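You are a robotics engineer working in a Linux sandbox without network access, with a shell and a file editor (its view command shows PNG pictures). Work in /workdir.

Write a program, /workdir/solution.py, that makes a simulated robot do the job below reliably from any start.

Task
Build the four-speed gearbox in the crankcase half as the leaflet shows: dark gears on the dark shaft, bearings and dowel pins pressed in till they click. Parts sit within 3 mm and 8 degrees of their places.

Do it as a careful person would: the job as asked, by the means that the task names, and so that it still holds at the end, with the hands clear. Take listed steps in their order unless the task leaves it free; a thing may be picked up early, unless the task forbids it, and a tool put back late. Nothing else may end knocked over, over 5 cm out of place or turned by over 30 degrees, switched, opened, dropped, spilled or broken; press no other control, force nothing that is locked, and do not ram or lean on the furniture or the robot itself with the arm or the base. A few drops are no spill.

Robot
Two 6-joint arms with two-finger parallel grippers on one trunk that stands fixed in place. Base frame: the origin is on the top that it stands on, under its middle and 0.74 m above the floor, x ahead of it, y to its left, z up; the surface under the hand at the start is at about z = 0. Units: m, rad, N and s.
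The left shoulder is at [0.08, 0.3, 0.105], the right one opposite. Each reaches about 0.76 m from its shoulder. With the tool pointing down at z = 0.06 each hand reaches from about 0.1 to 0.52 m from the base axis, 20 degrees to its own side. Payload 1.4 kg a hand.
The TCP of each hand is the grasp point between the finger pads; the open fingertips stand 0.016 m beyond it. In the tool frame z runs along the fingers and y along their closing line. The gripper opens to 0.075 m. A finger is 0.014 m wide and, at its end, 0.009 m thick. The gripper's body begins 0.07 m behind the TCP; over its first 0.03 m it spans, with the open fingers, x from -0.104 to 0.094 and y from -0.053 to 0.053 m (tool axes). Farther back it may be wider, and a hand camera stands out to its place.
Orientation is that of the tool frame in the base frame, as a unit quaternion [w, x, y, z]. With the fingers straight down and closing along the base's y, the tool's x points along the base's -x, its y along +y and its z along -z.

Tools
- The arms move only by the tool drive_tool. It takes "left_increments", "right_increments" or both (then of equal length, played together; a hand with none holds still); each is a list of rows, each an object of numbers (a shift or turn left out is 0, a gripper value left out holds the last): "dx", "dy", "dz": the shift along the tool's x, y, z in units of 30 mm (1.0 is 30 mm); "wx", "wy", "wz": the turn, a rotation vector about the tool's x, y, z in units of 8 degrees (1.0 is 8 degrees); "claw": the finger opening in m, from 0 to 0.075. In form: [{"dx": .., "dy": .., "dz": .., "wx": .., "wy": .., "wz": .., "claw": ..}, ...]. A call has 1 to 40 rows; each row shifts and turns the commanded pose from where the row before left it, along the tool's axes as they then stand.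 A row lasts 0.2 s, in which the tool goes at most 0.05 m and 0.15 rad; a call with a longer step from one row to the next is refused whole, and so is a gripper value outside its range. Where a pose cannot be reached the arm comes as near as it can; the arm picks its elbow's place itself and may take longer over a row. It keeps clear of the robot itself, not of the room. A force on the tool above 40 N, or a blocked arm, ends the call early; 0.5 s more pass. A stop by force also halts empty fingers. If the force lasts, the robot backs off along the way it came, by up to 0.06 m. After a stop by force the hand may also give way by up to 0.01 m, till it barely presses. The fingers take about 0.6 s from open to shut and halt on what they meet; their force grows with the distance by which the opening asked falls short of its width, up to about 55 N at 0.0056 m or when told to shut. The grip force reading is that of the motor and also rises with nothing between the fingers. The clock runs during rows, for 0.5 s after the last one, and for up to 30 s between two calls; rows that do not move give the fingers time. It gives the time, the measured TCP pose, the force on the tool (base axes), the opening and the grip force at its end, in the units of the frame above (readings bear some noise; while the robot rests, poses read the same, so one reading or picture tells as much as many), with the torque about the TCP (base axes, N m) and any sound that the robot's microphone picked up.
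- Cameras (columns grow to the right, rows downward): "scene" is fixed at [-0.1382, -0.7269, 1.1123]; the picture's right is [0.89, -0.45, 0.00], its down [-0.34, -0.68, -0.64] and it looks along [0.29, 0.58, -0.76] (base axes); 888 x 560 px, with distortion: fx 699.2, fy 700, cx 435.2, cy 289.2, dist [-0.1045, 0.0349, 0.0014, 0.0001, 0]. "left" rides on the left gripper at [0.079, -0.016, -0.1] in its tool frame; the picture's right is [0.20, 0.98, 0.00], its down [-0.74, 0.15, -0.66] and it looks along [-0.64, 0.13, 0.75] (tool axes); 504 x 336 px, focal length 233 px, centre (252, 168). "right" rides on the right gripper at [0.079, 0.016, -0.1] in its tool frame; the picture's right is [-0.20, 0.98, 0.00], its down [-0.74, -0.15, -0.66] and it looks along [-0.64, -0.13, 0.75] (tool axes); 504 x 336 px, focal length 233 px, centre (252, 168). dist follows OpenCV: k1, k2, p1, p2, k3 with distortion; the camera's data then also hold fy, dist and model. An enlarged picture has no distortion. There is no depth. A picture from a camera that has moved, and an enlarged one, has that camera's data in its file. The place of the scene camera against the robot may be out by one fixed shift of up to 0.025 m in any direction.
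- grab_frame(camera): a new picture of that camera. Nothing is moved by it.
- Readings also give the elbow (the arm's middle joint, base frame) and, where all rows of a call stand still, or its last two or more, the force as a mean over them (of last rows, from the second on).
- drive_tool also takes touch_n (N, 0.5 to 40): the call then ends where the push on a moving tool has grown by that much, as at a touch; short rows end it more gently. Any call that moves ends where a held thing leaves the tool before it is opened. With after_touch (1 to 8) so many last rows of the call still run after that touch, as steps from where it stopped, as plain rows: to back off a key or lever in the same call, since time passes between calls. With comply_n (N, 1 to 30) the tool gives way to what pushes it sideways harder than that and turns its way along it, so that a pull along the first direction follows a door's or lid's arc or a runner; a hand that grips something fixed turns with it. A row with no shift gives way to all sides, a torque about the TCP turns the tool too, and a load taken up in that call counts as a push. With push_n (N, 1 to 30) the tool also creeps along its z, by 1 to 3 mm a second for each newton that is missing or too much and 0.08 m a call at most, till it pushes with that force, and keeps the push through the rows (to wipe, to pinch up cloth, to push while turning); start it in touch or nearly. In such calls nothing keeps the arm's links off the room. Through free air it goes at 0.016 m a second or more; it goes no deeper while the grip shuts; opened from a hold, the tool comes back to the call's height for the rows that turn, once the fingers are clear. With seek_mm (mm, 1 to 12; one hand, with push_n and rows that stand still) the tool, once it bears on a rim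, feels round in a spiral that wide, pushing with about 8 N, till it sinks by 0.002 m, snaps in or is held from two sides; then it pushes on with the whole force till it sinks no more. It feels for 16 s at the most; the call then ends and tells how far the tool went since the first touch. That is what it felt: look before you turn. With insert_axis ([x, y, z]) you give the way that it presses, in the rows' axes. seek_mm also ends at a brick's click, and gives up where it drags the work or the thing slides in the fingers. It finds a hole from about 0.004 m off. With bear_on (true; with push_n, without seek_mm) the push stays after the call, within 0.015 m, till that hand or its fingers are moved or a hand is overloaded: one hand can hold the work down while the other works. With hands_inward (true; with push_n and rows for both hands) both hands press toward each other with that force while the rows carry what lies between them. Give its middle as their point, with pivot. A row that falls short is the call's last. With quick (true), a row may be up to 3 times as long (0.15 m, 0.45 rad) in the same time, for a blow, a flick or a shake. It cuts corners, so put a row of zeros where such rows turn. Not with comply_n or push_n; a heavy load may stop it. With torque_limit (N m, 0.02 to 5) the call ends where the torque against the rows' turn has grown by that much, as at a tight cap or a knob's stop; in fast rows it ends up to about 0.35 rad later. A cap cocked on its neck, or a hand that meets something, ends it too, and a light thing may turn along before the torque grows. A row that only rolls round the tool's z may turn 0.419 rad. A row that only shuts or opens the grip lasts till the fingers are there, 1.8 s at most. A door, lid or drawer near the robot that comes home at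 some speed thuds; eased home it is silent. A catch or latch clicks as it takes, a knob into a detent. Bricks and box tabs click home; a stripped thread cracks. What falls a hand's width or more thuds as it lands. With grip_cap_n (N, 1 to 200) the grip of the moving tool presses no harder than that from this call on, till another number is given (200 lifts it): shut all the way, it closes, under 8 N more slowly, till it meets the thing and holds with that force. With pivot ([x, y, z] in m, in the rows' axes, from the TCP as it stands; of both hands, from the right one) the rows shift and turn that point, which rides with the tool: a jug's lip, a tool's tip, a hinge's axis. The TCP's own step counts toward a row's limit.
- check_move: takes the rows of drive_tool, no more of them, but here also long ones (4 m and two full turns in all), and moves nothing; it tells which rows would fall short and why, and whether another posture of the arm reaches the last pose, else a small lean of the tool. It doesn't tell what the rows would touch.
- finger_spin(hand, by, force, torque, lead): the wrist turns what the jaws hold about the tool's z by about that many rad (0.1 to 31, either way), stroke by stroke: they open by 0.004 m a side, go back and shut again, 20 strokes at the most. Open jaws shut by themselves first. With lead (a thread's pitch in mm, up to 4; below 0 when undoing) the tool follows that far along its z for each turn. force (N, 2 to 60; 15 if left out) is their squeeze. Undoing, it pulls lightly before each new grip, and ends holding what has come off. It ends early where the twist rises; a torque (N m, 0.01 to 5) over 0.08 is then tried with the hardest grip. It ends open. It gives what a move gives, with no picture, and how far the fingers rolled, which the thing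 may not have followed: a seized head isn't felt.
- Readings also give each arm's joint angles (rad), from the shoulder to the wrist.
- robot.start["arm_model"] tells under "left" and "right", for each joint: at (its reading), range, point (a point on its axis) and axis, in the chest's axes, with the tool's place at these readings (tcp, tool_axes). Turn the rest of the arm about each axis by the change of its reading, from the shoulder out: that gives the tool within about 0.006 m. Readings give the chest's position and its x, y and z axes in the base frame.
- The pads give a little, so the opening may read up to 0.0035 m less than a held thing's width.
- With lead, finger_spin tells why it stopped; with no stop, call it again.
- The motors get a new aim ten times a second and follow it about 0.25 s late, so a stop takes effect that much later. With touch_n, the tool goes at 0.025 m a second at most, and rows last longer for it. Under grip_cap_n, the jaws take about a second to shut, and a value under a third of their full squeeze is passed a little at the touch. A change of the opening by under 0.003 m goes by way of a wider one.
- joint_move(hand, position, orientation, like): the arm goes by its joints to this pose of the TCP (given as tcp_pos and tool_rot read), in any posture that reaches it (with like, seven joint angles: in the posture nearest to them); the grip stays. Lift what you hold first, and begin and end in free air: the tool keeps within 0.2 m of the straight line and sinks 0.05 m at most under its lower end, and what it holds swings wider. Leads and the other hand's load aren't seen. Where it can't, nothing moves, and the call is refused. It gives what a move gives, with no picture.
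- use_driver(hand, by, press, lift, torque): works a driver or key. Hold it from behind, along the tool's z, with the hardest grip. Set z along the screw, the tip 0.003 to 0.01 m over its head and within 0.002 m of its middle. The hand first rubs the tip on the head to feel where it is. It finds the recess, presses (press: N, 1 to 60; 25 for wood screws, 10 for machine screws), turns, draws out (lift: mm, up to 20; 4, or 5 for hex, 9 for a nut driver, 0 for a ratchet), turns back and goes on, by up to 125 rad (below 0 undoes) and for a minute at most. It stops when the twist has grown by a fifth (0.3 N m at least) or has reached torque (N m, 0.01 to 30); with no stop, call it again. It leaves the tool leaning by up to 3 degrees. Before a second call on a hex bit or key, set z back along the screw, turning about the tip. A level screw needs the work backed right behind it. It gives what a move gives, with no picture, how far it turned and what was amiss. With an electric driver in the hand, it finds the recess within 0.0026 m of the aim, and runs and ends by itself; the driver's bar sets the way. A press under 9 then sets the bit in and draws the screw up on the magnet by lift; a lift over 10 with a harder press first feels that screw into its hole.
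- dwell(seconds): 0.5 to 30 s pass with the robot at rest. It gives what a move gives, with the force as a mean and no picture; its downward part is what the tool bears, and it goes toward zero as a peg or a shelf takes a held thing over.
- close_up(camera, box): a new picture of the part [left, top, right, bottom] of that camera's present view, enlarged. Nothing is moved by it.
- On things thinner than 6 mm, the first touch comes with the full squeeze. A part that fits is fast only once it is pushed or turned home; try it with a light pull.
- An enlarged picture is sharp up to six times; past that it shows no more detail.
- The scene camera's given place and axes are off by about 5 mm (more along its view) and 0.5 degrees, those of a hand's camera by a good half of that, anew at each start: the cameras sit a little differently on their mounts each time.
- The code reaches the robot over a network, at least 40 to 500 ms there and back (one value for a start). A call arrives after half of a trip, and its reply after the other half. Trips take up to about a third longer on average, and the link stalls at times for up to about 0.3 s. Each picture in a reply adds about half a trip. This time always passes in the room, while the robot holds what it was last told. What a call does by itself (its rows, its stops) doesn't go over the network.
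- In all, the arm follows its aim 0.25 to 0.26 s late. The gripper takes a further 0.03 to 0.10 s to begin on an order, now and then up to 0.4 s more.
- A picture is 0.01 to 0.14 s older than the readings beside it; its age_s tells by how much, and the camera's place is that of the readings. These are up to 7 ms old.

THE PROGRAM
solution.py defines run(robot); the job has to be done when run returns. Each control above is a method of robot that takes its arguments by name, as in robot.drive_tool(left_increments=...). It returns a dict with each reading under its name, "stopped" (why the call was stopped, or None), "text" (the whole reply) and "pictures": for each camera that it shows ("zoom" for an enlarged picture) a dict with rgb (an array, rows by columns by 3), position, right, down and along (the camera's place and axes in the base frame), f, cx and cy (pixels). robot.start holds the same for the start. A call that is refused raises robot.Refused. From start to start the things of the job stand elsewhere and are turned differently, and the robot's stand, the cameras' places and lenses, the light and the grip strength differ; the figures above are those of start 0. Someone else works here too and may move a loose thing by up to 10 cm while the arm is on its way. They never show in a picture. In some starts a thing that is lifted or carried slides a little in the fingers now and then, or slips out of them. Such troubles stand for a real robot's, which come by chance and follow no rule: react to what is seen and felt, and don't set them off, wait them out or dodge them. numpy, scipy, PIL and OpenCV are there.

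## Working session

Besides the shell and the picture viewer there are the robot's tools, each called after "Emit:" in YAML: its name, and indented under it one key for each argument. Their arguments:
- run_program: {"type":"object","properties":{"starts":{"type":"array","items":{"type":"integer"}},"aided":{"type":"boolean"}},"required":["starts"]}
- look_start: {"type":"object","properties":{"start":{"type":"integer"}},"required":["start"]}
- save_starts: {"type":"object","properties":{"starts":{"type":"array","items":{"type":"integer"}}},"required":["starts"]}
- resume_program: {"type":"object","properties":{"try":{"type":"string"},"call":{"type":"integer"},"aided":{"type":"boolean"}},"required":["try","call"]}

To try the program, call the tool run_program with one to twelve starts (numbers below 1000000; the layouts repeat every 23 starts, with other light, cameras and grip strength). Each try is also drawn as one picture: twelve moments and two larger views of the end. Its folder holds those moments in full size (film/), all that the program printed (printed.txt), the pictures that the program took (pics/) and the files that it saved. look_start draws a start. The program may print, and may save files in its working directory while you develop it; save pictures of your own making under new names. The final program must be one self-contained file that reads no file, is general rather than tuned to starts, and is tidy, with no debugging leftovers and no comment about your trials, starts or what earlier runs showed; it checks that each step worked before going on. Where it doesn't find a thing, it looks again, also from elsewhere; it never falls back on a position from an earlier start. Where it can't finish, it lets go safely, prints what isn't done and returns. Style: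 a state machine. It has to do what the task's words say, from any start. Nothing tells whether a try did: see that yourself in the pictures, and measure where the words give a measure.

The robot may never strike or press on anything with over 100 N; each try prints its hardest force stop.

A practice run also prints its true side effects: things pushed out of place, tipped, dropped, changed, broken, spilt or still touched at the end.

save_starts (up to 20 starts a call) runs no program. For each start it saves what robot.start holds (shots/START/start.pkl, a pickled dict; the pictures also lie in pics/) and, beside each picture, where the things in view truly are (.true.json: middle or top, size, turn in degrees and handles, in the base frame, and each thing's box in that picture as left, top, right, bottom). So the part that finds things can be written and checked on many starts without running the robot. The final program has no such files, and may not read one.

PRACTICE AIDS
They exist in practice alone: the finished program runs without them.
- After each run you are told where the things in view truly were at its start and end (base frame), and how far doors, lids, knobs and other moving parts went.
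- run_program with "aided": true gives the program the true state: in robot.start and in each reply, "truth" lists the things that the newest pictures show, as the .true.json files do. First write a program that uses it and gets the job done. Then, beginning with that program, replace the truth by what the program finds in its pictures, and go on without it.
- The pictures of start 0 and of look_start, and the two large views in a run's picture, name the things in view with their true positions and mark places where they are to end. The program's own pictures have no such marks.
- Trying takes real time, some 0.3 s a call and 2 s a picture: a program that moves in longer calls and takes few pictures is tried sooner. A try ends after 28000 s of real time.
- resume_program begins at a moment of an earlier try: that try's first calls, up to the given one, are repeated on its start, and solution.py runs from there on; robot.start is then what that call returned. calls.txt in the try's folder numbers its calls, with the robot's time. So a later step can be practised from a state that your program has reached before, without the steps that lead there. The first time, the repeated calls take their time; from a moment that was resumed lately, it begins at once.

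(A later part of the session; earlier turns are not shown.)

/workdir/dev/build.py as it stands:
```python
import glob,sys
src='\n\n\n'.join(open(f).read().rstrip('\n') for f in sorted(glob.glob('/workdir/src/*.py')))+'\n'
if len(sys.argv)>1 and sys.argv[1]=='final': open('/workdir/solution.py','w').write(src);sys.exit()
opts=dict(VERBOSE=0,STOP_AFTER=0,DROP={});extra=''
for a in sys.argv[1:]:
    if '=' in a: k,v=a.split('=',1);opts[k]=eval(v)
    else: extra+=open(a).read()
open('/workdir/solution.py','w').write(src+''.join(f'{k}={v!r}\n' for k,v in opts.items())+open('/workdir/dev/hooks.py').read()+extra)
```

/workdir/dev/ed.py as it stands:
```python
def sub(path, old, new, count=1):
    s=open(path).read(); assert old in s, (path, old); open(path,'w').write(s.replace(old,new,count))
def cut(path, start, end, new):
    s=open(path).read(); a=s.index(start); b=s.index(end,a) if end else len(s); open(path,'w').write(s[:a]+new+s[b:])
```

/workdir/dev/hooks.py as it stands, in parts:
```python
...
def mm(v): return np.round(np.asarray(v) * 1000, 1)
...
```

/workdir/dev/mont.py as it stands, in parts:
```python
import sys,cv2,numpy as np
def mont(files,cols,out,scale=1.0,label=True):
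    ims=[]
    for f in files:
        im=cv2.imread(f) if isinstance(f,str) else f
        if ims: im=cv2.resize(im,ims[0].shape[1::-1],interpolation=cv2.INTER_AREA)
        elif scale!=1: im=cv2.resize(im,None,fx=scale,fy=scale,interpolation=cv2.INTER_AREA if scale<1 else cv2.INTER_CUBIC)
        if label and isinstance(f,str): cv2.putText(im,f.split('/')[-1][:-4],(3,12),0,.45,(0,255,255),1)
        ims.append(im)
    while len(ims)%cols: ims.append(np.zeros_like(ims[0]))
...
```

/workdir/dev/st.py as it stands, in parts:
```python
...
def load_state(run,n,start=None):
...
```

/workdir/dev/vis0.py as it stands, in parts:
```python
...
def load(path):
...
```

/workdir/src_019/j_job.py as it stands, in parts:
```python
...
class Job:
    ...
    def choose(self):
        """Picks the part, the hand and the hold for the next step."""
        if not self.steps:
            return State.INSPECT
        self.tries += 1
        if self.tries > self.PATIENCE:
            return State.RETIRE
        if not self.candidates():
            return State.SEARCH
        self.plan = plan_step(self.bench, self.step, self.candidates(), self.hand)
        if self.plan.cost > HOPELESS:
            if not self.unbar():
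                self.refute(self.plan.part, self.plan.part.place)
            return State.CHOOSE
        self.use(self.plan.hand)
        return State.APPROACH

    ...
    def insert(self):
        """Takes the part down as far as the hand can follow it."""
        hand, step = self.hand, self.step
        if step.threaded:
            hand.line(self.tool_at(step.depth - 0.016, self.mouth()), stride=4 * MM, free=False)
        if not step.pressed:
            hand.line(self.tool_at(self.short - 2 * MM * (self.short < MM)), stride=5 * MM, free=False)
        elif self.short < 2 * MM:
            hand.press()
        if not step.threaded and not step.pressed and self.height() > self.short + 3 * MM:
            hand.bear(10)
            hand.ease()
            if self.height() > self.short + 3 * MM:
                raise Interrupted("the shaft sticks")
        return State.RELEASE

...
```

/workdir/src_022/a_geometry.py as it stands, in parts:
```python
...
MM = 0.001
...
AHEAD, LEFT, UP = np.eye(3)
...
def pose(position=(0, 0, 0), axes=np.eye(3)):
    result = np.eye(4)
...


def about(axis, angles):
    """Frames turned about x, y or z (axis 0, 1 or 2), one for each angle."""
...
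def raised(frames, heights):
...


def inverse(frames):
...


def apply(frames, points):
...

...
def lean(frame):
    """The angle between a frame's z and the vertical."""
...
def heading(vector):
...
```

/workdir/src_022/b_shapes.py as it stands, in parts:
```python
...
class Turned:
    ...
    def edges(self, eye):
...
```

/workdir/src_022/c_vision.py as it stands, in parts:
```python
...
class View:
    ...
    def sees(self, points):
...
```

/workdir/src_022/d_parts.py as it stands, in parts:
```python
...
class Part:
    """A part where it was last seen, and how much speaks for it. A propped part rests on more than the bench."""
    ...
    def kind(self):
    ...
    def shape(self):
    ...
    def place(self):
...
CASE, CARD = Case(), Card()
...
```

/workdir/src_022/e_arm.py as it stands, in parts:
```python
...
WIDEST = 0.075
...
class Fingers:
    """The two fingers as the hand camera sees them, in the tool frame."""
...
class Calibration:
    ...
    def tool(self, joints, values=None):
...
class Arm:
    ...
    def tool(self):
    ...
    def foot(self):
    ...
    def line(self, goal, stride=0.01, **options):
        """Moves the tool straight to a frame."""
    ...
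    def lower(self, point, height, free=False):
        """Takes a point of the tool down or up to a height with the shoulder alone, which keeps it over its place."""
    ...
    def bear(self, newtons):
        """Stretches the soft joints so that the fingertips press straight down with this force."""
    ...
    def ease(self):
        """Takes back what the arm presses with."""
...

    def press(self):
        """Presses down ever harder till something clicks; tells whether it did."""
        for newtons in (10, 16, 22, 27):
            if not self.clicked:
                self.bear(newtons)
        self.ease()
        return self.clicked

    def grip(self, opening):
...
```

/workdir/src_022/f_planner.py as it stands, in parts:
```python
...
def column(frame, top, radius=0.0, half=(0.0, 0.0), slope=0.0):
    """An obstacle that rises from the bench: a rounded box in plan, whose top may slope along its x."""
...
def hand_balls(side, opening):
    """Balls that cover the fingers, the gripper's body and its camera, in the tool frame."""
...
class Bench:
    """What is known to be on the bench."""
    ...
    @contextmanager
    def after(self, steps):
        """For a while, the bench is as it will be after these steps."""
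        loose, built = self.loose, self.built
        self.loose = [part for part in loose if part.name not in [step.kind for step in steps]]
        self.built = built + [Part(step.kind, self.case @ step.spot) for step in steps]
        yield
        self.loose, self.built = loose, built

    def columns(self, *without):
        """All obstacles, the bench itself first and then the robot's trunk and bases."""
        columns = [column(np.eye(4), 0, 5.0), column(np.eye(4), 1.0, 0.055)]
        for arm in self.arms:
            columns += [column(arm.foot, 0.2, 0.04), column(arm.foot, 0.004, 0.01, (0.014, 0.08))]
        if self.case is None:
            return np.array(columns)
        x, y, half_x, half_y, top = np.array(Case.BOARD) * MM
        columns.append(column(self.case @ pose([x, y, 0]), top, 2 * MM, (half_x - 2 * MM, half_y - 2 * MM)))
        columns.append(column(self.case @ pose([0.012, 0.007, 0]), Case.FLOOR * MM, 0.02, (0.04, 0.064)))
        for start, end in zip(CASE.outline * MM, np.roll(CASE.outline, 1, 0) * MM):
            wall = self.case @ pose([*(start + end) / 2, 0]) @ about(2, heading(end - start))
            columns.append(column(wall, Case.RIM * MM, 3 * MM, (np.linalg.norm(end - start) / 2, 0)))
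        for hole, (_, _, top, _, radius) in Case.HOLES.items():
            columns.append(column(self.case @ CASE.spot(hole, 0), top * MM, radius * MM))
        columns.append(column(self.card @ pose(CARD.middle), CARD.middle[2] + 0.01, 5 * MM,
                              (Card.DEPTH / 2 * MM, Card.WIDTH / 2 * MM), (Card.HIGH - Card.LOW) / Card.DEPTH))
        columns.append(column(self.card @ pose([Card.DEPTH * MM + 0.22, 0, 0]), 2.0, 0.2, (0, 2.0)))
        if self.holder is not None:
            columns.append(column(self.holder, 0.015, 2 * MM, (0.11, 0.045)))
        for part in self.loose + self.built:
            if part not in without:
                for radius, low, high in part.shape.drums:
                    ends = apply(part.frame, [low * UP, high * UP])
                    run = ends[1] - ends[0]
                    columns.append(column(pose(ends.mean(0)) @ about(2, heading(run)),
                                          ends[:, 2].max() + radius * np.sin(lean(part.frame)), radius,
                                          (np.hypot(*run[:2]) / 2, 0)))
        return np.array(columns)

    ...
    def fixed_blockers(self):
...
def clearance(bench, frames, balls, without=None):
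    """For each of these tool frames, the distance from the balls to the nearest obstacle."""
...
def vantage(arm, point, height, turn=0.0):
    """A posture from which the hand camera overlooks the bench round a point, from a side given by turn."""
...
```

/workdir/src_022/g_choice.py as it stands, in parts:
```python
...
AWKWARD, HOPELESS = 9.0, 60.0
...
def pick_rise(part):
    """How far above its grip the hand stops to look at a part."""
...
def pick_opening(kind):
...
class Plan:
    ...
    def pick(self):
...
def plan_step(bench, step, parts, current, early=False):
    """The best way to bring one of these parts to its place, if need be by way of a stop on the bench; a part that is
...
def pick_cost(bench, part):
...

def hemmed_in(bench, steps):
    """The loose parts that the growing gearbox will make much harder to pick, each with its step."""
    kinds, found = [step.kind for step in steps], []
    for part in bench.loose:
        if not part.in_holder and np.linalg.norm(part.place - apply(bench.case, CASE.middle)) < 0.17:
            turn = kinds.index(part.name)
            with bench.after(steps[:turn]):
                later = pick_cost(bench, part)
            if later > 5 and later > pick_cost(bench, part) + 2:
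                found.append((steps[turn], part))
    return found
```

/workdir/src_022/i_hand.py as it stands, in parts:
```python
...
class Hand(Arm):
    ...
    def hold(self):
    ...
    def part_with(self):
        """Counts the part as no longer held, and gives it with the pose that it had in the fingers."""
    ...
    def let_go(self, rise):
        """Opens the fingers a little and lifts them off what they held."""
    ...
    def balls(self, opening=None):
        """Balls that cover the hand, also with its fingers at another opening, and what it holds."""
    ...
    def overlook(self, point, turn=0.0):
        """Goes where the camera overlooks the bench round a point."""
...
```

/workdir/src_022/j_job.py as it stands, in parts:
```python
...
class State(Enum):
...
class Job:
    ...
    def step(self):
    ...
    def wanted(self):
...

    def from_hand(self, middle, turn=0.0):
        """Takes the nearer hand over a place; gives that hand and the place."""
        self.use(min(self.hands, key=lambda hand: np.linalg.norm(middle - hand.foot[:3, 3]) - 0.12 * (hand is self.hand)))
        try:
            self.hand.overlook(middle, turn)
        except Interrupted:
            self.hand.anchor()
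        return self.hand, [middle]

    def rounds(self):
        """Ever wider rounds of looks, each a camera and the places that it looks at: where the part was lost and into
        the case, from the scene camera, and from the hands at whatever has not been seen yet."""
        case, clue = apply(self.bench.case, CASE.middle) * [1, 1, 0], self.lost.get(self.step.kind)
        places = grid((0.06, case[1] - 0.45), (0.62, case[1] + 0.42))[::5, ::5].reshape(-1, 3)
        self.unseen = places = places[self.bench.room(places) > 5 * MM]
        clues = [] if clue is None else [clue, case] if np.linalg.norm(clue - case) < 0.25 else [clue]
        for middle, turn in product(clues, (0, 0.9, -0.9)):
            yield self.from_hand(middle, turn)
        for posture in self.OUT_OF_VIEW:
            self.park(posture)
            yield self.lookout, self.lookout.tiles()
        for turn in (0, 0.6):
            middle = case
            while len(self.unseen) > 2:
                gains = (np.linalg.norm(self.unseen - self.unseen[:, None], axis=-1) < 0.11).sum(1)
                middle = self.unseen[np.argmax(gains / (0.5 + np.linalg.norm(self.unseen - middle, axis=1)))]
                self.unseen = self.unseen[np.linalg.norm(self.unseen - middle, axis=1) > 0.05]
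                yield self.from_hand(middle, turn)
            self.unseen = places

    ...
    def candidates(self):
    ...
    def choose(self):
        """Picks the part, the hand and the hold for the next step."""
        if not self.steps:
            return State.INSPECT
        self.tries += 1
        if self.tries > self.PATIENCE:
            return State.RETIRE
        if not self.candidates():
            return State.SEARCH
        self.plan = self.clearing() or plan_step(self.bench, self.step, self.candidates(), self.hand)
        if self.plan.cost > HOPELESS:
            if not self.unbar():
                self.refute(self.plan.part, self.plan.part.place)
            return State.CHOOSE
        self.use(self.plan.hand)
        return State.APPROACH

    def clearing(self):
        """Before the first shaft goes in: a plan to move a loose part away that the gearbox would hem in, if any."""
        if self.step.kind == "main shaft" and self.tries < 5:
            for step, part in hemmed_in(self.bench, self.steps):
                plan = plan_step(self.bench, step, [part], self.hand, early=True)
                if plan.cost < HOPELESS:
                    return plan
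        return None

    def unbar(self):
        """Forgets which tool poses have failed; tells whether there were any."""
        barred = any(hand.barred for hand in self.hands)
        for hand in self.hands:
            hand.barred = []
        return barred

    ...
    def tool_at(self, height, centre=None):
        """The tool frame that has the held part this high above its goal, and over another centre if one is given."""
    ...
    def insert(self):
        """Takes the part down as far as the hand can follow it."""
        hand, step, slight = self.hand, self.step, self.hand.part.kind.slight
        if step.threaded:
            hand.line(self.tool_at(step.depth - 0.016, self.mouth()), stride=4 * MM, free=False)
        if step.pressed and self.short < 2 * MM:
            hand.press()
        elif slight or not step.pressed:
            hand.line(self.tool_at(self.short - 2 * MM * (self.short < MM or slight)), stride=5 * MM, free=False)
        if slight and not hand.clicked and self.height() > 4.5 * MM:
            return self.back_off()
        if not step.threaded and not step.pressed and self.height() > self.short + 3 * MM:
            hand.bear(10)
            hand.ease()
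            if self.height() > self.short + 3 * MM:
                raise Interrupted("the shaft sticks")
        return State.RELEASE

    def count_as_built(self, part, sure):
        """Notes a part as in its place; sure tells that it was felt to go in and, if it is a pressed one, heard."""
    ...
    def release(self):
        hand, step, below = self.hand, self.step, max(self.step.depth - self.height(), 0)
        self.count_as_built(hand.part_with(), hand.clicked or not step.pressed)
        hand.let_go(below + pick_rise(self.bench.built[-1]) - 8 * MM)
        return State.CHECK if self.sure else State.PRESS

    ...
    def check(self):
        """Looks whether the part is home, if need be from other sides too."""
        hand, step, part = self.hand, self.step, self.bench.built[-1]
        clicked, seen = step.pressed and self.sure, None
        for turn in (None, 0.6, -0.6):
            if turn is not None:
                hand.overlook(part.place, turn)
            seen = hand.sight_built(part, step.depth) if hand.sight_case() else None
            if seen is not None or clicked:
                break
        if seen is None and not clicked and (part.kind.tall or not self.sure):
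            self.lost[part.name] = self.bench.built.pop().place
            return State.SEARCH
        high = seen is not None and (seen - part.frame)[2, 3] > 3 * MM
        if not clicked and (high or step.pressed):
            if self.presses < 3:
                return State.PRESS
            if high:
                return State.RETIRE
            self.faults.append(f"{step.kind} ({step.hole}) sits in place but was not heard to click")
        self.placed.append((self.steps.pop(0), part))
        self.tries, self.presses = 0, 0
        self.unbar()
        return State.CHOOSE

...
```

```bash
cd /workdir; grep -n "" runs/022_start61/log.txt | cut -c1-300 | sed -n 75,100p; sed -n 33p runs/022_start61/log.txt | cut -c1-900; grep -n "" runs/022_start48/log.txt | grep -A14 " 686 " | cut -c1-200 | head -30
```

```text
75:  89  438.1 CHOOSE ('bearing', 'counter')
76:  89  438.1   plan right relay [308.  -86.7   0. ] True cost 15.3 tilt 42.0 spin -36.0 from [ 598.5 -670.7] 
77:  89  438.1 APPROACH 
78:  92  460.3   fit bearing q0.03 n223 d [-7.6 -7.5  2.6] [-0.2 -0.2 -0.1] at [ 591.  -678.2    2.6] z [-0.2  0.2]
79:  92  460.3    
80:  92  460.3 SEARCH 
81:  95  465.4   detect 94 1 85s bearing [ 631. -650.] 65
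82:  99  490.4   detect 97 1 83s bearing [ 628. -650.] 65
83: 101  517.1   detect 101 1 47s 
84: 104  543.4   detect 104 1 25s 
85: 105  543.4   detect 105 1 17s 
86: 106  543.4   detect 106 1 24s 
87: 107  543.4   detect 107 1 13s bearing [ 639. -641.] 93
88: 108  543.4   detect 108 1 18s 
89: 109  543.4   detect 109 1 13s 
90: 109  543.4   lost bearing []
91: 109  543.4   case [ 386.4 -296.7    0. ] card [ 551.  -280.6    0. ] missing []
92: 109  543.4    bearing [ 639. -641.] 93; main shaft [ 478. -454.] 123; counter shaft [ 476. -509.] 124; kick shaft [ 181. -449.] 103; white bright gear [ 458. -105.] 192; red bright gear [ 209. -100.] 267; red dark gear [335.  -2.] 162; yellow bright gear [ 223. -226.] 150; yellow dark gear [266.
93: 109  543.4 CHOOSE ('bearing', 'counter')
94: 111  610.6   plan right relay [308.  -86.7   0. ] True cost 18.4 tilt 47.0 spin -12.0 from [ 638.9 -640.6] 
95: 111  610.6 APPROACH 
96: 114  617.3   fit bearing q0.58 n224 d [-6.3 -8.9  3.6] [-1.2 -0.4  3.1] at [ 632.6 -649.4    3.6] z [-0.4  1.2]
97: 114  617.3   rival yellow dark gear 0 own 59
98: 114  617.3   rival spacer ring 0 own 59
99: 114  617.3   rival bronze bush 0 own 59
100: 114  617.3   rival red dark gear 0 own 59
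  54  381.3    bearing [ 366. -501.] 192; bearing [ 598. -671.] 108; main shaft [ 478. -454.] 123; counter shaft [ 476. -509.] 124; kick shaft [ 181. -449.] 103; white bright gear [ 458. -105.] 192; red bright gear [ 209. -100.] 267; red dark gear [335.  -2.] 162; yellow bright gear [ 223. -226.] 150; yellow dark gear [266.  31.] 150; blue bright gear [499. 124.] 204; blue dark gear [481.  18.] 164; spacer ring [ 294. -578.] 105; spacer ring [ 233. -313.] 101; bronze bush [ 310. -698.] 106; bronze bush [ 238. -646.] 90; shift drum [ 616. -568.] 137; dowel pin [ 529. -209.] 41; dowel pin [ 284. -434.] 31
```

```bash
cd /workdir; cat dev/common.py | head -30; ls runs/022_start61/*.pkl; ls shots | head -30; python3 - <<'E'
import json,glob
for f in glob.glob('/workdir/shots/15/pics/*scene*.true.json')+glob.glob('/workdir/shots/15/*scene*.true.json'):
    d=json.load(open(f)); d=d if isinstance(d,list) else d.get('things',d)
    for t in d: print(t['name'],t.get('centre') or t.get('middle'))
E
```

```text
import sys,pickle,json,glob,time
sys.path.insert(0,'/workdir/dev')
for _f in sorted(glob.glob('/workdir/src/*.py')): exec(compile(open(_f).read(),_f,'exec'))
np.set_printoptions(precision=2,suppress=True,linewidth=170)
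from mont import mont
def loadp(path):
    j=json.load(open(path+'.json'));j['rgb']=cv2.imread(path+'.png')[...,::-1].copy();return j
def loadv(path): return View(loadp(path))
def draw(v,F,P,up=1,col=(255,0,255),im=None):
    if im is None: im=cv2.resize(np.clip(v.rgb[...,::-1],0,255).astype(np.uint8),None,fx=up,fy=up,interpolation=cv2.INTER_CUBIC)
    for u in (v.project(apply(F,P))+.5)*up-.5:
        if abs(u).max()<5000: cv2.circle(im,(int(u[0]*8),int(u[1]*8)),6,col,-1,cv2.LINE_AA,3)
    return im
TRUE={'shaft bearing':'bearing','dark main shaft':'main shaft','bright counter shaft':'counter shaft','kick starter shaft':'kick shaft','white-ringed bright gear':'white bright gear',
'red-ringed bright gear':'red bright gear','red-ringed dark gear':'red dark gear','yellow-ringed bright gear':'yellow bright gear','yellow-ringed dark gear':'yellow dark gear',
'blue-ringed bright gear':'blue bright gear','blue-ringed dark gear':'blue dark gear','spacer ring':'spacer ring','bronze bush':'bronze bush','shift drum':'shift drum','dowel pin':'dowel pin'}
def mm(v): return np.round(np.asarray(v)*1000,1)
runs/022_start61/rec.pkl
runs/022_start61/state00.pkl
runs/022_start61/state01.pkl
runs/022_start61/state02.pkl
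runs/022_start61/state03.pkl
runs/022_start61/state04.pkl
runs/022_start61/state05.pkl
runs/022_start61/state06.pkl
runs/022_start61/state07.pkl
runs/022_start61/state08.pkl
runs/022_start61/state09.pkl
runs/022_start61/state10.pkl
runs/022_start61/state11.pkl
runs/022_start61/state12.pkl
runs/022_start61/state13.pkl
runs/022_start61/state14.pkl
runs/022_start61/state15.pkl
runs/022_start61/state16.pkl
0
1
10
11
12
13
14
15
16
17
18
19
2
20
21
22
3
4
5
6
7
8
9
dark main shaft [0.449, -0.455, 0.054]
bright counter shaft [0.447, -0.51, 0.054]
shift drum [0.586, -0.571, 0.041]
kick starter shaft [0.156, -0.44, 0.055]
white-ringed bright gear [0.432, -0.107, 0.008]
red-ringed bright gear [0.185, -0.099, 0.008]
red-ringed dark gear [0.311, -0.003, 0.008]
yellow-ringed bright gear [0.196, -0.225, 0.008]
yellow-ringed dark gear [0.243, 0.031, 0.008]
blue-ringed bright gear [0.476, 0.121, 0.008]
blue-ringed dark gear [0.457, 0.015, 0.008]
spacer ring [0.266, -0.567, 0.005]
bronze bush [0.287, -0.684, 0.007]
spacer ring [0.205, -0.314, 0.005]
bronze bush [0.217, -0.634, 0.007]
shaft bearing [0.344, -0.492, 0.005]
```

```bash
cd /workdir/dev; sed -n 100,125p ../runs/022_start61/log.txt | cut -c1-220; cat > v1.py <<'E'
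from st import *
import st
job=load_state('022_start61',1)
b=job.bench
p=[q for q in b.loose if q.name=='bearing'][0]
p.frame=pose([0.633,-0.6494,0])
drum=[q for q in b.loose if q.name=='shift drum'][0]
def show(tag):
    t=time.time();pl=plan_step(b,job.step,[p],None)
    h=pl.hand
    c=clearance(b,np.array([pl.pick,raised(pl.pick,pick_rise(p))]),hand_balls(h.side,pick_opening(p.kind)),p)
    print(tag,h.name,round(pl.cost,1),'tilt',np.degrees(np.arctan2(-pl.hold[0,2],-pl.hold[2,2])).round(),'spin',np.degrees(heading(pl.spin[:2,0])).round(),mm(c),'pick cost',round(pick_cost(b,p),1),round(time.time()-t))
show('as is')
b.loose.remove(drum);show('no drum');b.loose.append(drum)
pl=plan_step(b,[s for s in job.steps if s.kind=='shift drum'][0],[drum],None,early=True);print('drum early',pl.hand.name,pl.cost,pick_cost(b,drum))
E
python3 v1.py
```

```text
 114  617.3   rival red dark gear 0 own 59
 115  617.3    
 115  617.3 GRASP 
 123  628.1   centre False 7 [11.  -4.1] h 11.1
 124  629.8   EXC Interrupted('something holds the hand back') ['grasp:2249', 'line:2701', 'line:982', 'follow:2711', 'follow:962', 'check_free:973']
 124  629.8 RECOVER 
 128  635.1 CHOOSE ('bearing', 'counter')
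 128  635.1   plan left  cost inf tilt -46.0 spin -180.0 from [ 636.7 -642.8] 
 128  635.1 CHOOSE ('bearing', 'counter')
 128  635.1   plan right relay [308.  -86.7   0. ] True cost 18.0 tilt 47.0 spin -12.0 from [ 636.7 -642.8] 
 128  635.1 APPROACH 
 130  660.0   EXC Interrupted('something holds the hand back') ['approach:2228', 'travel:1889', 'follow:2711', 'follow:962', 'check_free:973']
 130  660.0 RECOVER 
 134  664.9 CHOOSE ('bearing', 'counter')
 134  664.9   plan left  cost inf tilt -46.0 spin -180.0 from [ 636.7 -642.8] 
 134  664.9 CHOOSE ('bearing', 'counter')
 134  664.9   plan right relay [308.  -86.7   0. ] True cost 18.0 tilt 47.0 spin -12.0 from [ 636.7 -642.8] 
 134  664.9 APPROACH 
 138  692.4   fit bearing q0.55 n220 d [-0.6 -0.4  1.1] [0.1 0.3 4.6] at [ 636.1 -643.2    1.1] z [ 0.3 -0.1]
 138  692.4   rival yellow dark gear 0 own 44
 138  692.4   rival spacer ring 1 own 44
 138  692.4   rival bronze bush 0 own 44
 138  692.4   rival red dark gear 0 own 44
 139  692.4    
 139  692.4 GRASP 
 142  697.3   centre True 2 [-0.7  0.4] h -3.8
as is right 17.2 tilt 47.0 spin -12.0 [ 4.5 18.3] pick cost 3.7 12
no drum right 15.9 tilt 42.0 spin -36.0 [ 4.5 31.2] pick cost 1.7 11
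drum early right 6.181018274963648 0.4261658924228737
```

```bash
cd /workdir; cat dev/ed.py; python3 - <<'E'
import sys; sys.path.insert(0,'dev')
from ed import *
sub('src/e_arm.py','''    def press(self):
        """Presses down ever harder till something clicks; tells whether it did."""
        for newtons in (10, 16, 22, 27):
            if not self.clicked:
                self.bear(newtons)
        self.ease()
        return self.clicked
''','''    def press(self, gently=False):
        """Presses down ever harder till something clicks."""
        for newtons in (10, 15) if gently else (10, 16, 22, 27):
            if not self.clicked:
                self.bear(newtons)
        self.ease()
''')
sub('src/j_job.py','''        if step.pressed and self.short < 2 * MM:
            hand.press()
        elif slight or not step.pressed:
            hand.line(self.tool_at(self.short - 2 * MM * (self.short < MM or slight)), stride=5 * MM, free=False)
''','''        if not step.pressed:
            hand.line(self.tool_at(self.short - 2 * MM * (self.short < MM)), stride=5 * MM, free=False)
        elif self.short < 2 * MM:
            hand.press(gently=slight)
        elif slight:
            for height in (2 * MM, -0.5 * MM, -3 * MM):
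                if self.height() > 4 * MM:
                    hand.lower(hand.hold[:3, 3], self.goal[2, 3] + height)
''')
sub('src/j_job.py','''        hand, step, below = self.hand, self.step, max(self.step.depth - self.height(), 0)
        self.count_as_built(hand.part_with(), hand.clicked or not step.pressed)
        hand.let_go(below + pick_rise(self.bench.built[-1]) - 8 * MM)
''','''        """Lets go of the part, and notes how far above its home that was."""
        hand, step, self.short = self.hand, self.step, self.height()
        self.count_as_built(hand.part_with(), hand.clicked or not step.pressed)
        hand.let_go(max(step.depth - self.short, 0) + pick_rise(self.bench.built[-1]) - 8 * MM)
''')
sub('src/j_job.py','''        clicked, seen = step.pressed and self.sure, None
''','''        felt, seen = self.sure and (step.pressed or step.threaded and self.short < 2.5 * MM), None
''')
sub('src/j_job.py','''            if seen is not None or clicked:
                break
        if seen is None and not clicked and (part.kind.tall or not self.sure):
            self.lost[part.name] = self.bench.built.pop().place
            return State.SEARCH
        high = seen is not None and (seen - part.frame)[2, 3] > 3 * MM
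        if not clicked and (high or step.pressed):
            if self.presses < 3:
                return State.PRESS
            if high:
                return State.RETIRE
            self.faults.append(f"{step.kind} ({step.hole}) sits in place but was not heard to click")
''','''            if seen is not None or felt:
                break
        if seen is None and not felt and (part.kind.tall or not self.sure):
            self.lost[part.name] = self.bench.built.pop().place
            return State.SEARCH
        high = seen is not None and (seen - part.frame)[2, 3] > (7 if step.threaded else 3) * MM
        if not felt and (high or step.pressed):
            if self.presses < (2 if step.threaded else 3):
                return State.PRESS
            self.faults.append(f"{step.kind} ({step.hole}) {'seems to sit high' if high else 'was not heard to click'}")
''')
sub('src/j_job.py','''    def from_hand(self, middle, turn=0.0):
        """Takes the nearer hand over a place; gives that hand and the place."""
''','''    def from_hand(self, middle, turn=0.0, beyond=0.0):
        """Takes the nearer hand over a place, or beyond it for a steeper view; gives that hand and the place."""
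''')
sub('src/j_job.py','''            self.hand.overlook(middle, turn)
        except''','''            self.hand.overlook(middle + [beyond, 0, 0], turn)
        except''')
sub('src/j_job.py','''        the case, from the scene camera, and from the hands at whatever has not been seen yet."""''','''        the case, from the scene camera, and from the hands at whatever has not been seen yet and behind the case."""''')
sub('src/j_job.py','''                yield self.from_hand(middle, turn)
            self.unseen = places
''','''                yield self.from_hand(middle, turn)
            for side in (-0.06, 0.06):
                yield self.from_hand(case + [0.1, side, 0], turn * np.sign(side), 0.1)
            self.unseen = places
''')
E
diff -r src src_022 | grep -c '^[<>]'
```

```text
def sub(path, old, new, count=1):
    s=open(path).read(); assert old in s, (path, old); open(path,'w').write(s.replace(old,new,count))
def cut(path, start, end, new):
    s=open(path).read(); a=s.index(start); b=s.index(end,a) if end else len(s); open(path,'w').write(s[:a]+new+s[b:])
50
```

```bash
cd /workdir; grep -n "" runs/022_start48/log.txt | awk '$2>=683 && $2<=700' | cut -c1-200 | head -40; grep -n "RETIRE\|SEARCH\|detect" runs/022_start65/log.txt | cut -c1-150 | head -70
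```

```text
780: 685 1439.1   fit dowel pin q0.53 n43 d [ 0.   0.5 -2.3] [-0.6 -1.5 -0.1] at [ 577.2 -496.2   11.3] z [-0.9 -0.6]
781: 685 1439.1   fit dowel pin q0.53 n44 d [-0.1  0.4 -2.8] [-0.8 -1.5  2.5] at [ 577.1 -496.3   10.8] z [-1.  -0.6]
782: 685 1439.1   hold [-6.9  0.3 29.7] [20.9 -0.5] w 7.8 
783: 685 1439.1 CARRY 
784: 685 1439.1   route 17 [ 22  39  63  88 113 122 122 122 122 122 122 122 132 125 102  83  73]
785: 687 1445.3   fit Case q0.85 n191 d [ 0.4  0.4 -0.2] [0.5 0.4 0.3] at [ 382.3 -301.8   -0.2] z [ 0.4 -0.5]
786: 688 1445.3   fit dowel pin q0.50 n83 d [ 2.5  3.8 -2.5] [  3.    4.  -14.6] at [ 435.6 -367.1   72. ] z [4.3 2.3]
787: 688 1445.3   fit dowel pin q0.57 n71 d [ 2.   5.4 -2.7] [ 6.   4.6 -4.6] at [ 435.1 -365.6   71.8] z [7.1 2.1]
788: 688 1445.3   hold [-10.1   1.   45.6] [20.9 -0.5] w 7.8 short 0.0 spin -107.8
789: 688 1445.3 CARRY 
790: 690 1449.2   fit Case q0.83 n202 d [-1.8 -0.7 -0.7] [ 0.3  0.7 -0.2] at [ 380.1 -303.    -0.7] z [ 0.7 -0.3]
791: 691 1449.2   fit dowel pin q0.34 n112 d [ 1.1  4.8 -0. ] [2.  1.8 4.8] at [ 434.7 -363.6   73.5] z [2.4 1.1]
792: 691 1449.2   fit dowel pin q0.32 n48 d [-6.1 -8.8  3.4] [ 1.6 11.6 -3.4] at [ 427.5 -377.2   76.9] z [ 5.6 10.1]
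793: 691 1449.2   EXC Unseen('the part in the fingers') ['carry:2332', 'sight_held:1959']
794: 691 1449.2 RECOVER 
795: 694 1455.4 CARRY 
796: 694 1455.4   hold [-10.1   1.   45.6] [20.9 -0.5] w 7.8 short 0.0 spin -107.8
797: 694 1455.4 SET_DOWN 
798: 694 1455.4   route 28 [110 133 135 131 102  89  86  56  29  29  29  29  29  29]
799: 696 1463.1   fit dowel pin q0.63 n41 d [ 3.2 -3.4  5.1] [  0.7  -4.3 -25.5] at [183.1 -15.9  24.2] z [ 3.9 -1.9]
800: 698 1468.0   contact line miss [0.3 1.6 4. ] F [ 0.7 -1.2  3.9]
4:   5   11.0 SEARCH 
5:   7   11.0   detect 6 15 126s bronze bush [337. -69.] 90
6:  10   11.0   detect 8 15 134s white bright gear [143.  63.] 182; spacer ring [263.  59.] 126; yellow bright gear [367. 292.] 99; bronze bush [337. 
7:  12   11.0   detect 11 15 128s yellow bright gear [367. 292.] 195; blue dark gear [224. 342.] 163
8:  14   11.0   detect 13 15 111s counter shaft [ 479. -124.] 121; main shaft [472. -70.] 101; bronze bush [337. -69.] 91; dowel pin [ 418. -304.] 38
9:  16   11.0   detect 15 15 132s yellow bright gear [367. 292.] 173; shift drum [505.  57.] 131; main shaft [472. -70.] 123; yellow dark gear [458. 2
10:  17   11.0   detect 17 15 113s yellow bright gear [367. 292.] 222; blue bright gear [436. 357.] 187; red bright gear [573. 470.] 166; yellow dark 
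11:  20  151.8   detect 20 4 88s kick shaft [ 223. -241.] 222; bearing [ 336. -249.] 192
12:  22  151.8   detect 21 4 85s spacer ring [371. 298.] 66
13:  25  151.8   detect 23 4 106s spacer ring [227. 348.] 76; spacer ring [371. 298.] 62
14:  26  151.8   detect 26 4 72s bearing [ 337. -249.] 204; dowel pin [ 418. -304.] 38
15:  29  151.8   detect 27 4 92s spacer ring [371. 298.] 68; spacer ring [462. 278.] 63
16:  33  151.8   detect 30 4 91s red dark gear [542. 345.] 112; spacer ring [371. 298.] 74; spacer ring [440. 363.] 60
17:  36  266.6   detect 36 3 15s bearing [ 336. -249.] 204
18:  37  266.6   detect 37 3 17s spacer ring [263.  59.] 124
19:  40  266.6   detect 38 3 25s spacer ring [371. 298.] 70; spacer ring [227. 348.] 64
20:  41  266.6   detect 41 3 25s bearing [ 337. -249.] 210; dowel pin [ 418. -304.] 38
21:  44  266.6   detect 42 3 22s spacer ring [462. 278.] 61; spacer ring [371. 298.] 60
22:  48  266.6   detect 45 3 35s spacer ring [440. 363.] 61; spacer ring [371. 298.] 58; spacer ring [462. 278.] 54
26:  57  317.6   detect 56 3 14s spacer ring [218. 349.] 68
31:  65  336.7   detect 64 3 24s bearing [ 216. -113.] 187; bearing [ 336. -253.] 161; spacer ring [ 133. -188.] 104
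32:  67  345.6   detect 67 1 4s 
33:  70  355.7   detect 70 1 4s 
34:  72  360.0   detect 72 1 5s 
35:  75  363.7   detect 74 1 6s 
36:  78  374.9   detect 78 1 3s 
37:  80  381.8   detect 80 1 3s 
38:  83  389.9   detect 83 1 2s 
39:  85  394.2   detect 85 1 1s 
40:  88  398.8   detect 87 1 5s 
41:  90  404.2   detect 90 1 4s 
42:  93  416.2   detect 93 1 4s 
43:  95  420.9   detect 95 1 6s dowel pin [ 414. -306.] 34
44:  98  430.8   detect 98 1 6s 
45: 100  435.6   detect 100 1 4s 
46: 102  441.8   detect 102 1 7s 
47: 105  452.7   detect 105 1 3s 
48: 107  458.4   detect 107 1 3s 
49: 110  470.5   detect 110 1 4s 
50: 112  476.0   detect 112 1 5s 
51: 114  480.3   detect 114 1 5s 
52: 117  485.0   detect 116 1 6s 
53: 120  491.2   detect 119 1 5s 
54: 123  502.8   detect 123 1 3s 
55: 125  507.7   detect 125 1 5s dowel pin [ 415. -305.] 37
56: 127  512.8   detect 127 1 3s 
57: 130  521.4   detect 130 1 4s 
58: 133  525.3   detect 132 1 8s 
59: 135  532.5   detect 135 1 5s 
60: 137  537.8   detect 137 1 5s 
293: 333  877.6 SEARCH 
294: 336  883.2   detect 335 2 27s red dark gear [513. 426.] 140
769: 732 1579.8 SEARCH 
770: 735 1591.6   detect 735 1 18s 
771: 736 1591.6   detect 736 1 11s 
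772: 737 1591.6   detect 737 1 14s 
773: 738 1591.6   detect 738 1 8s 
774: 739 1591.6   detect 739 1 18s 
775: 740 1591.6   detect 740 1 19s 
776: 743 1655.4   detect 743 1 8s 
777: 744 1655.4   detect 744 1 17s 
778: 745 1655.4   detect 745 1 12s 
779: 746 1655.4   detect 746 1 16s 
780: 747 1655.4   detect 747 1 9s 
781: 748 1655.4   detect 748 1 10s 
782: 751 1716.8   detect 751 1 13s 
783: 752 1716.8   detect 752 1 20s 
784: 753 1716.8   detect 753 1 16s 
785: 754 1716.8   detect 754 1 8s 
786: 755 1716.8   detect 755 1 14s 
```

```bash
cd /workdir/dev; cat > v2.py <<'E'
from st import *
for run,n in (('022_start65',0),('022_start65',17),('022_start61',0),('022_start57',0)):
    job=load_state(run,n);b=job.bench
    case=apply(b.case,CASE.middle)*[1,1,0]
    print(run,n,mm(b.case[:3,3]))
    pins=[Part('dowel pin',pose(b.case[:3,3]+np.array([x,y,0])*MM)) for x,y in((104,35),(104,-60),(104,100),(115,0),(60,125),(60,-112))]
    for turn in (0,0.6):
      for side in (-0.06,0.06):
        middle=case+[0.1,side,0]
        hand=min(job.hands,key=lambda hand: np.linalg.norm(middle - hand.foot[:3, 3]))
        q=vantage(hand,middle+[0.1,0,0],0.18 if np.linalg.norm((middle+[0.1,0,0]-b.case[:3,3])[:2])<0.25 else 0.15,turn*np.sign(side))
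        hand.joints=q;hand.opening=WIDEST
        v=hand.lens;v.pose=hand.tool@hand.mount;v.blockers=[(Fingers(WIDEST),hand.tool)]+b.fixed_blockers()
        fr=[]
        for p in pins:
            o,_=p.shape.edges(apply(inverse(p.frame),v.eye));fr.append(v.sees(apply(p.frame,o)).mean())
        print('  ',turn,side,hand.name,'eye',mm(v.eye-b.case[:3,3]),'tilt',np.degrees(np.arccos(-hand.tool[2,2])).round(),'clear',mm(clearance(b,hand.tool[None],hand.balls())),np.round(fr,2))
E
python3 v2.py
```

```text
022_start65 0 [368.8  85.1   0. ]
   0 -0.06 left eye [-45.9  59.4 270.7] tilt 8.0 clear [109.5] [0.8  0.78 0.8  1.   0.89 0.77]
   0 0.06 left eye [-23.4 115.1 267.3] tilt 10.0 clear [100.] [0.81 0.79 0.84 1.   1.   0.65]
   0.6 -0.06 left eye [ 30.  155.  269.1] tilt 10.0 clear [79.3] [0.89 0.73 0.93 1.   0.   0.61]
   0.6 0.06 left eye [ -9.3  -6.7 273.5] tilt 10.0 clear [95.8] [0.85 0.85 0.83 1.   0.8  0.  ]
022_start65 17 [368.8  85.1   0. ]
   0 -0.06 left eye [-45.9  59.4 270.7] tilt 8.0 clear [45.] [0.45 0.78 0.8  0.7  0.89 0.77]
   0 0.06 left eye [-20.4 114.3 270.7] tilt 8.0 clear [64.5] [0.82 0.8  0.86 1.   1.   0.66]
   0.6 -0.06 left eye [ 30.  155.  269.1] tilt 10.0 clear [60.5] [0.89 0.73 0.93 1.   0.   0.61]
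   0.6 0.06 left eye [ -9.3  -6.7 273.5] tilt 10.0 clear [60.2] [0.83 0.85 0.83 1.   0.8  0.  ]
022_start61 0 [ 386.4 -296.7    0. ]
   0 -0.06 right eye [-15.2 -14.4 266.1] tilt 8.0 clear [91.] [0.84 0.82 0.85 1.   0.   0.91]
   0 0.06 right eye [-20.4  54.4 266.1] tilt 8.0 clear [98.2] [0.86 0.79 0.86 1.   0.86 0.8 ]
   0.6 -0.06 right eye [ 37.5  91.8 268.8] tilt 10.0 clear [77.1] [0.94 0.88 0.   1.   0.   0.74]
   0.6 0.06 right eye [ 17.8 -58.3 264.6] tilt 10.0 clear [77.3] [0.88 0.89 0.9  1.   0.7  0.  ]
022_start57 0 [ 389.1 -397.9    0. ]
   0 -0.06 right eye [-26.2  31.2 260.8] tilt 10.0 clear [111.1] [0.81 0.82 0.78 1.   0.   0.78]
   0 0.06 right eye [-19.   97.3 260.8] tilt 10.0 clear [109.4] [0.81 0.82 0.79 1.   0.55 0.67]
   0.6 -0.06 right eye [ 44.  125.3 264.5] tilt 12.0 clear [84.] [0.91 0.95 0.13 1.   0.   0.66]
   0.6 0.06 right eye [ -2.2 -19.4 259.5] tilt 12.0 clear [93.] [0.83 0.88 0.79 1.   0.79 0.  ]
```

```bash
cd /workdir/dev; ls ../runs | tr '\n' ' ' | cut -c1-1500; cat > v3.py <<'E'
from st import *
import os
runs={}
for r in sorted(os.listdir('/workdir/runs')):
    if r>'017' and os.path.exists(f'/workdir/runs/{r}/state17.pkl'): runs[int(r.split('start')[1])%23]=r
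print(sorted(runs))
_cols=Bench.columns
W=[0.0]
def columns(self,*without):
    c=_cols(self,*without)
    for p in self.loose:
        if p not in without and p.tidy and p.shape.height>0.05 and not p.in_holder:
            k=np.linalg.norm(c[:,:2]-p.place[:2],axis=1)<2e-3
            c[k,5]+=W[0];c[k,6]+=W[0]
    return c
Bench.columns=columns
for lay,r in sorted(runs.items()):
    if lay%2!=int(sys.argv[1]): continue
    for n in range(17):
        try: job=load_state(r,n)
        except Exception as e: continue
        b=job.bench
        tall=[p for p in b.loose if p.tidy and p.shape.height>0.05 and not p.in_holder]
        for p in job.candidates():
            d=[np.linalg.norm(p.place-t.place) for t in tall if t is not p]
            dc=[np.linalg.norm(b.case[:3,3]-t.place) for t in tall if t is not p]
            if d and (min(d)<0.15):
                out=[]
                for w in (0,0.008):
                    W[0]=w;out.append(pick_cost(b,p))
                if out[1]-out[0]>0.5: print(lay,n,p.name,mm(min(d)),np.round(out,1),flush=True)
E
(timeout 500 python3 v3.py 0 > /tmp/v3_0.txt &) ; timeout 500 python3 v3.py 1 > /tmp/v3_1.txt; sleep 5; cat /tmp/v3_0.txt /tmp/v3_1.txt
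```

```text
002_start0 003_start0 004_start0 005_start0 005_start10 005_start11 005_start2 005_start4 005_start9 006_start0 006_start4 007_start0 007_start2 008_start0 008_start2 009_start0 009_start2 010_start0 010_start2 010_start4 011_start0 011_start1 012_start0 012_start1 012_start2 012_start3 012_start4 012_start6 013_start2 014_start0 014_start1 014_start10 014_start11 014_start2 014_start3 014_start4 014_start5 014_start6 014_start7 014_start8 014_start9 015_start0 015_start1 015_start10 015_start11 015_start2 015_start3 015_start4 015_start5 015_start6 015_start7 015_start8 015_start9 016_start0 018_start12 018_start36 020_start14 020_start15 020_start16 020_start17 020_start18 020_start19 020_start20 020_start21 020_start22 020_start28 020_start35 020_start59 021_start0 021_start5 022_start48 022_start50 022_start51 022_start54 022_start55 022_start57 022_start58 022_start61 022_start64 022_start65 022_start68 022_start82 
[2, 4, 5, 8, 11, 12, 13, 14, 16, 17, 18, 19, 20, 21, 22]
```

```bash
cd /workdir; python3 - <<'E'
import sys; sys.path.insert(0,'dev')
from ed import *
sub('src/f_planner.py','''        """All obstacles, the bench itself first and then the robot's trunk and bases."""''','''        """All obstacles, the bench itself first and then the robot's trunk and bases. What topples easily gets a berth."""''')
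sub('src/f_planner.py','''            if part not in without:
                for radius, low, high in part.shape.drums:
                    ends = apply(part.frame, [low * UP, high * UP])
                    run = ends[1] - ends[0]
                    columns.append(column(pose(ends.mean(0)) @ about(2, heading(run)),
                                          ends[:, 2].max() + radius * np.sin(lean(part.frame)), radius,
                                          (np.hypot(*run[:2]) / 2, 0)))
''','''            berth = 6 * MM * (part in self.loose and part.tidy and part.shape.height > 0.05 and not part.in_holder)
            for radius, low, high in [] if part in without else part.shape.drums:
                ends = apply(part.frame, [low * UP, high * UP])
                run = ends[1] - ends[0]
                columns.append(column(pose(ends.mean(0)) @ about(2, heading(run)),
                                      ends[:, 2].max() + radius * np.sin(lean(part.frame)) + berth, radius + berth,
                                      (np.hypot(*run[:2]) / 2, 0)))
''')
E
cd dev; python3 v1.py
```

```text
as is right 18.1 tilt 47.0 spin -12.0 [ 3.3 11.8] pick cost 5.3 10
no drum right 15.9 tilt 42.0 spin -36.0 [ 4.5 31.2] pick cost 1.7 11
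drum early right 6.181018274963648 0.4261658924228737
```

```bash
cd /workdir; python3 - <<'E'
import sys; sys.path.insert(0,'dev')
from ed import *
cut('src/g_choice.py','def hemmed_in(',None,'''def hemmed_in(bench, steps):
    """The loose parts that the growing gearbox will make much harder to pick."""
    kinds, found = [step.kind for step in steps], []
    for part in bench.loose:
        if not part.in_holder and np.linalg.norm(part.place - apply(bench.case, CASE.middle)) < 0.17:
            earlier = steps[:kinds.index(part.name)]
            with bench.changed([other for other in bench.loose if other.name in kinds[:len(earlier)]], earlier):
                later = pick_cost(bench, part)
            if later > 5 and later > pick_cost(bench, part) + 2:
                found.append(part)
    return found


def in_the_way(bench, part):
    """The loose parts that make a part much harder to pick."""
    cost, found = pick_cost(bench, part), []
    for other in bench.loose if cost > 4.5 else []:
        if other is not part and not other.in_holder and np.linalg.norm(other.place - part.place) < 0.13:
            with bench.changed([other]):
                if pick_cost(bench, part) < cost - (3 if other.kind.tall else 8):
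                    found.append(other)
    return found
''')
cut('src/f_planner.py','    def after(self, steps):','    def columns(','''    def changed(self, gone, steps=()):
        """For a while, the bench is as it would be with some loose parts gone and some steps done."""
        loose, built = self.loose, self.built
        self.loose = [part for part in loose if part not in gone]
        self.built = built + [Part(step.kind, self.case @ step.spot) for step in steps]
        yield
        self.loose, self.built = loose, built

''')
sub('src/j_job.py','''        self.plan = self.clearing() or plan_step(self.bench, self.step, self.candidates(), self.hand)
''','''        self.plan = plan_step(self.bench, self.step, self.candidates(), self.hand)
        if self.tries < 6:
            self.plan = self.clearing() or self.plan
''')
cut('src/j_job.py','    def clearing(self):','    def unbar(','''    def clearing(self):
        """A plan to move another loose part away first, if there is one that stands in the hand's way or, before the
        first shaft goes in, one that the gearbox would hem in."""
        parts = in_the_way(self.bench, self.plan.part)
        for part in parts + (hemmed_in(self.bench, self.steps) if self.step.kind == "main shaft" else []):
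            plan = plan_step(self.bench, self.steps[self.wanted().index(part.name)], [part], self.hand, early=True)
            if plan.cost < HOPELESS:
                return plan
        return None

''')
E
cd dev; cat > v3.py <<'E'
from st import *
import os
runs={}
for r in sorted(os.listdir('/workdir/runs')):
    if r>'015' and os.path.exists(f'/workdir/runs/{r}/state15.pkl'): runs[int(r.split('start')[1])%23]=r
if sys.argv[1]=='0':
    print(sorted(runs))
    job=load_state('022_start61',1);b=job.bench
    p=[q for q in b.loose if q.name=='bearing'][0];p.frame=pose([0.633,-0.6494,0])
    job.plan=plan_step(b,job.step,[p],None);c=job.clearing();print('61:',c and (c.part.name,c.cost,mm(c.stop.place)))
for lay,r in sorted(runs.items()):
    if lay%2!=int(sys.argv[1]): continue
    for n in range(19):
        try: job=load_state(r,n)
        except Exception as e: continue
        b=job.bench
        cs=[(pick_cost(b,p),p) for p in job.candidates()]
        if not cs: continue
        c,p=min(cs,key=lambda e:e[0])
        if c>4.5: print(lay,n,p.name,round(c,1),[o.name for o in in_the_way(b,p)],flush=True)
print('done')
E
(timeout 400 python3 v3.py 0 > /tmp/v3_0.txt 2>&1 &) ; timeout 400 python3 v3.py 1 > /tmp/v3_1.txt 2>&1; sleep 15; cat /tmp/v3_0.txt /tmp/v3_1.txt
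```

```text
[1, 2, 3, 4, 5, 7, 8, 10, 11, 12, 13, 14, 15, 16, 17, 18, 19, 20, 21, 22]
61: ('shift drum', np.float64(6.181018274963648), array([ 356. , -102.7,    0. ]))
22 13 spacer ring 4.8 []
5 10 blue dark gear inf []
7 8 yellow dark gear 4.7 []
done
```

```bash
cd /workdir; grep -n "after\|hemmed\|\.press(" dev/hooks.py dev/mock.py | head; python3 dev/build.py; (PUT="dowel pin,0.464,0.074" timeout 550 python3 dev/mock.py 19 > /tmp/m19.txt 2>&1 &); timeout 550 python3 dev/mock.py 15 > /tmp/m15.txt 2>&1; sleep 30; tail -n 5 /tmp/m19.txt /tmp/m15.txt
```

```text
==> /tmp/m19.txt <==

==> /tmp/m15.txt <==
left 0 t 713.0000000000144 real 138
```

```bash
sleep 20; cat /tmp/m19.txt | tail -n 5; grep -n "SEARCH\|EXC\|relay" /tmp/mock19/log.txt | head; tail -n 3 /tmp/mock19/log.txt | cut -c1-200; grep -c . /tmp/mock19/log.txt; grep -n "def detect" -A22 /workdir/dev/mock.py | head -50
```

```text
left 0 t 707.8000000000111 real 188
4:   2   10.4 SEARCH 
644: 524  662.6 SEARCH 
 559  707.8 
 559  707.8 calib left [ 0.   2.9  0.   0.  -0.  -0.1] [ 4.9 19.  15.1 14.  11.1  9.9] [-0. -0.  0.  0.  0. -0. -0.  0. -0.  0.  0. -0.  0.] [ 0. -0.  0.] [-0.  0.  0.]
 559  707.8 calib right [0.1 5.5 2.5 0.7 0.1 0. ] [ 4.9 14.9 15.8 13.5 11.  10.1] [-0. -0.  0. -0. -0. -0.  0. -0.  0. -0. -0. -0. -0.] [-0. -0.  0.] [-0. -0. -0.]
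694
```

```bash
cd /workdir/dev; cat > v4.py <<'E'
from st import *
job=load_state('022_start65',0);b=job.bench;h=job.hands[0]
v=h.lens;v.blockers=[(Fingers(WIDEST),h.tool)]+b.fixed_blockers()
u=np.zeros((0,3));print(v.sees(u), u[~(v.sees(u) & v.sees(u + 0.02 * UP) & (np.abs(u - np.zeros(3)).max(1) < 0.17))].shape)
E
python3 v4.py; cd ..; rm -rf src_023; cp -r src src_023; cp solution.py /tmp/solution_023.py; grep -n "^VERBOSE\|^STOP_AFTER\|^DROP" solution.py
```

```text
[] (0, 3)
2609:VERBOSE=0
2610:STOP_AFTER=0
2611:DROP={}
```

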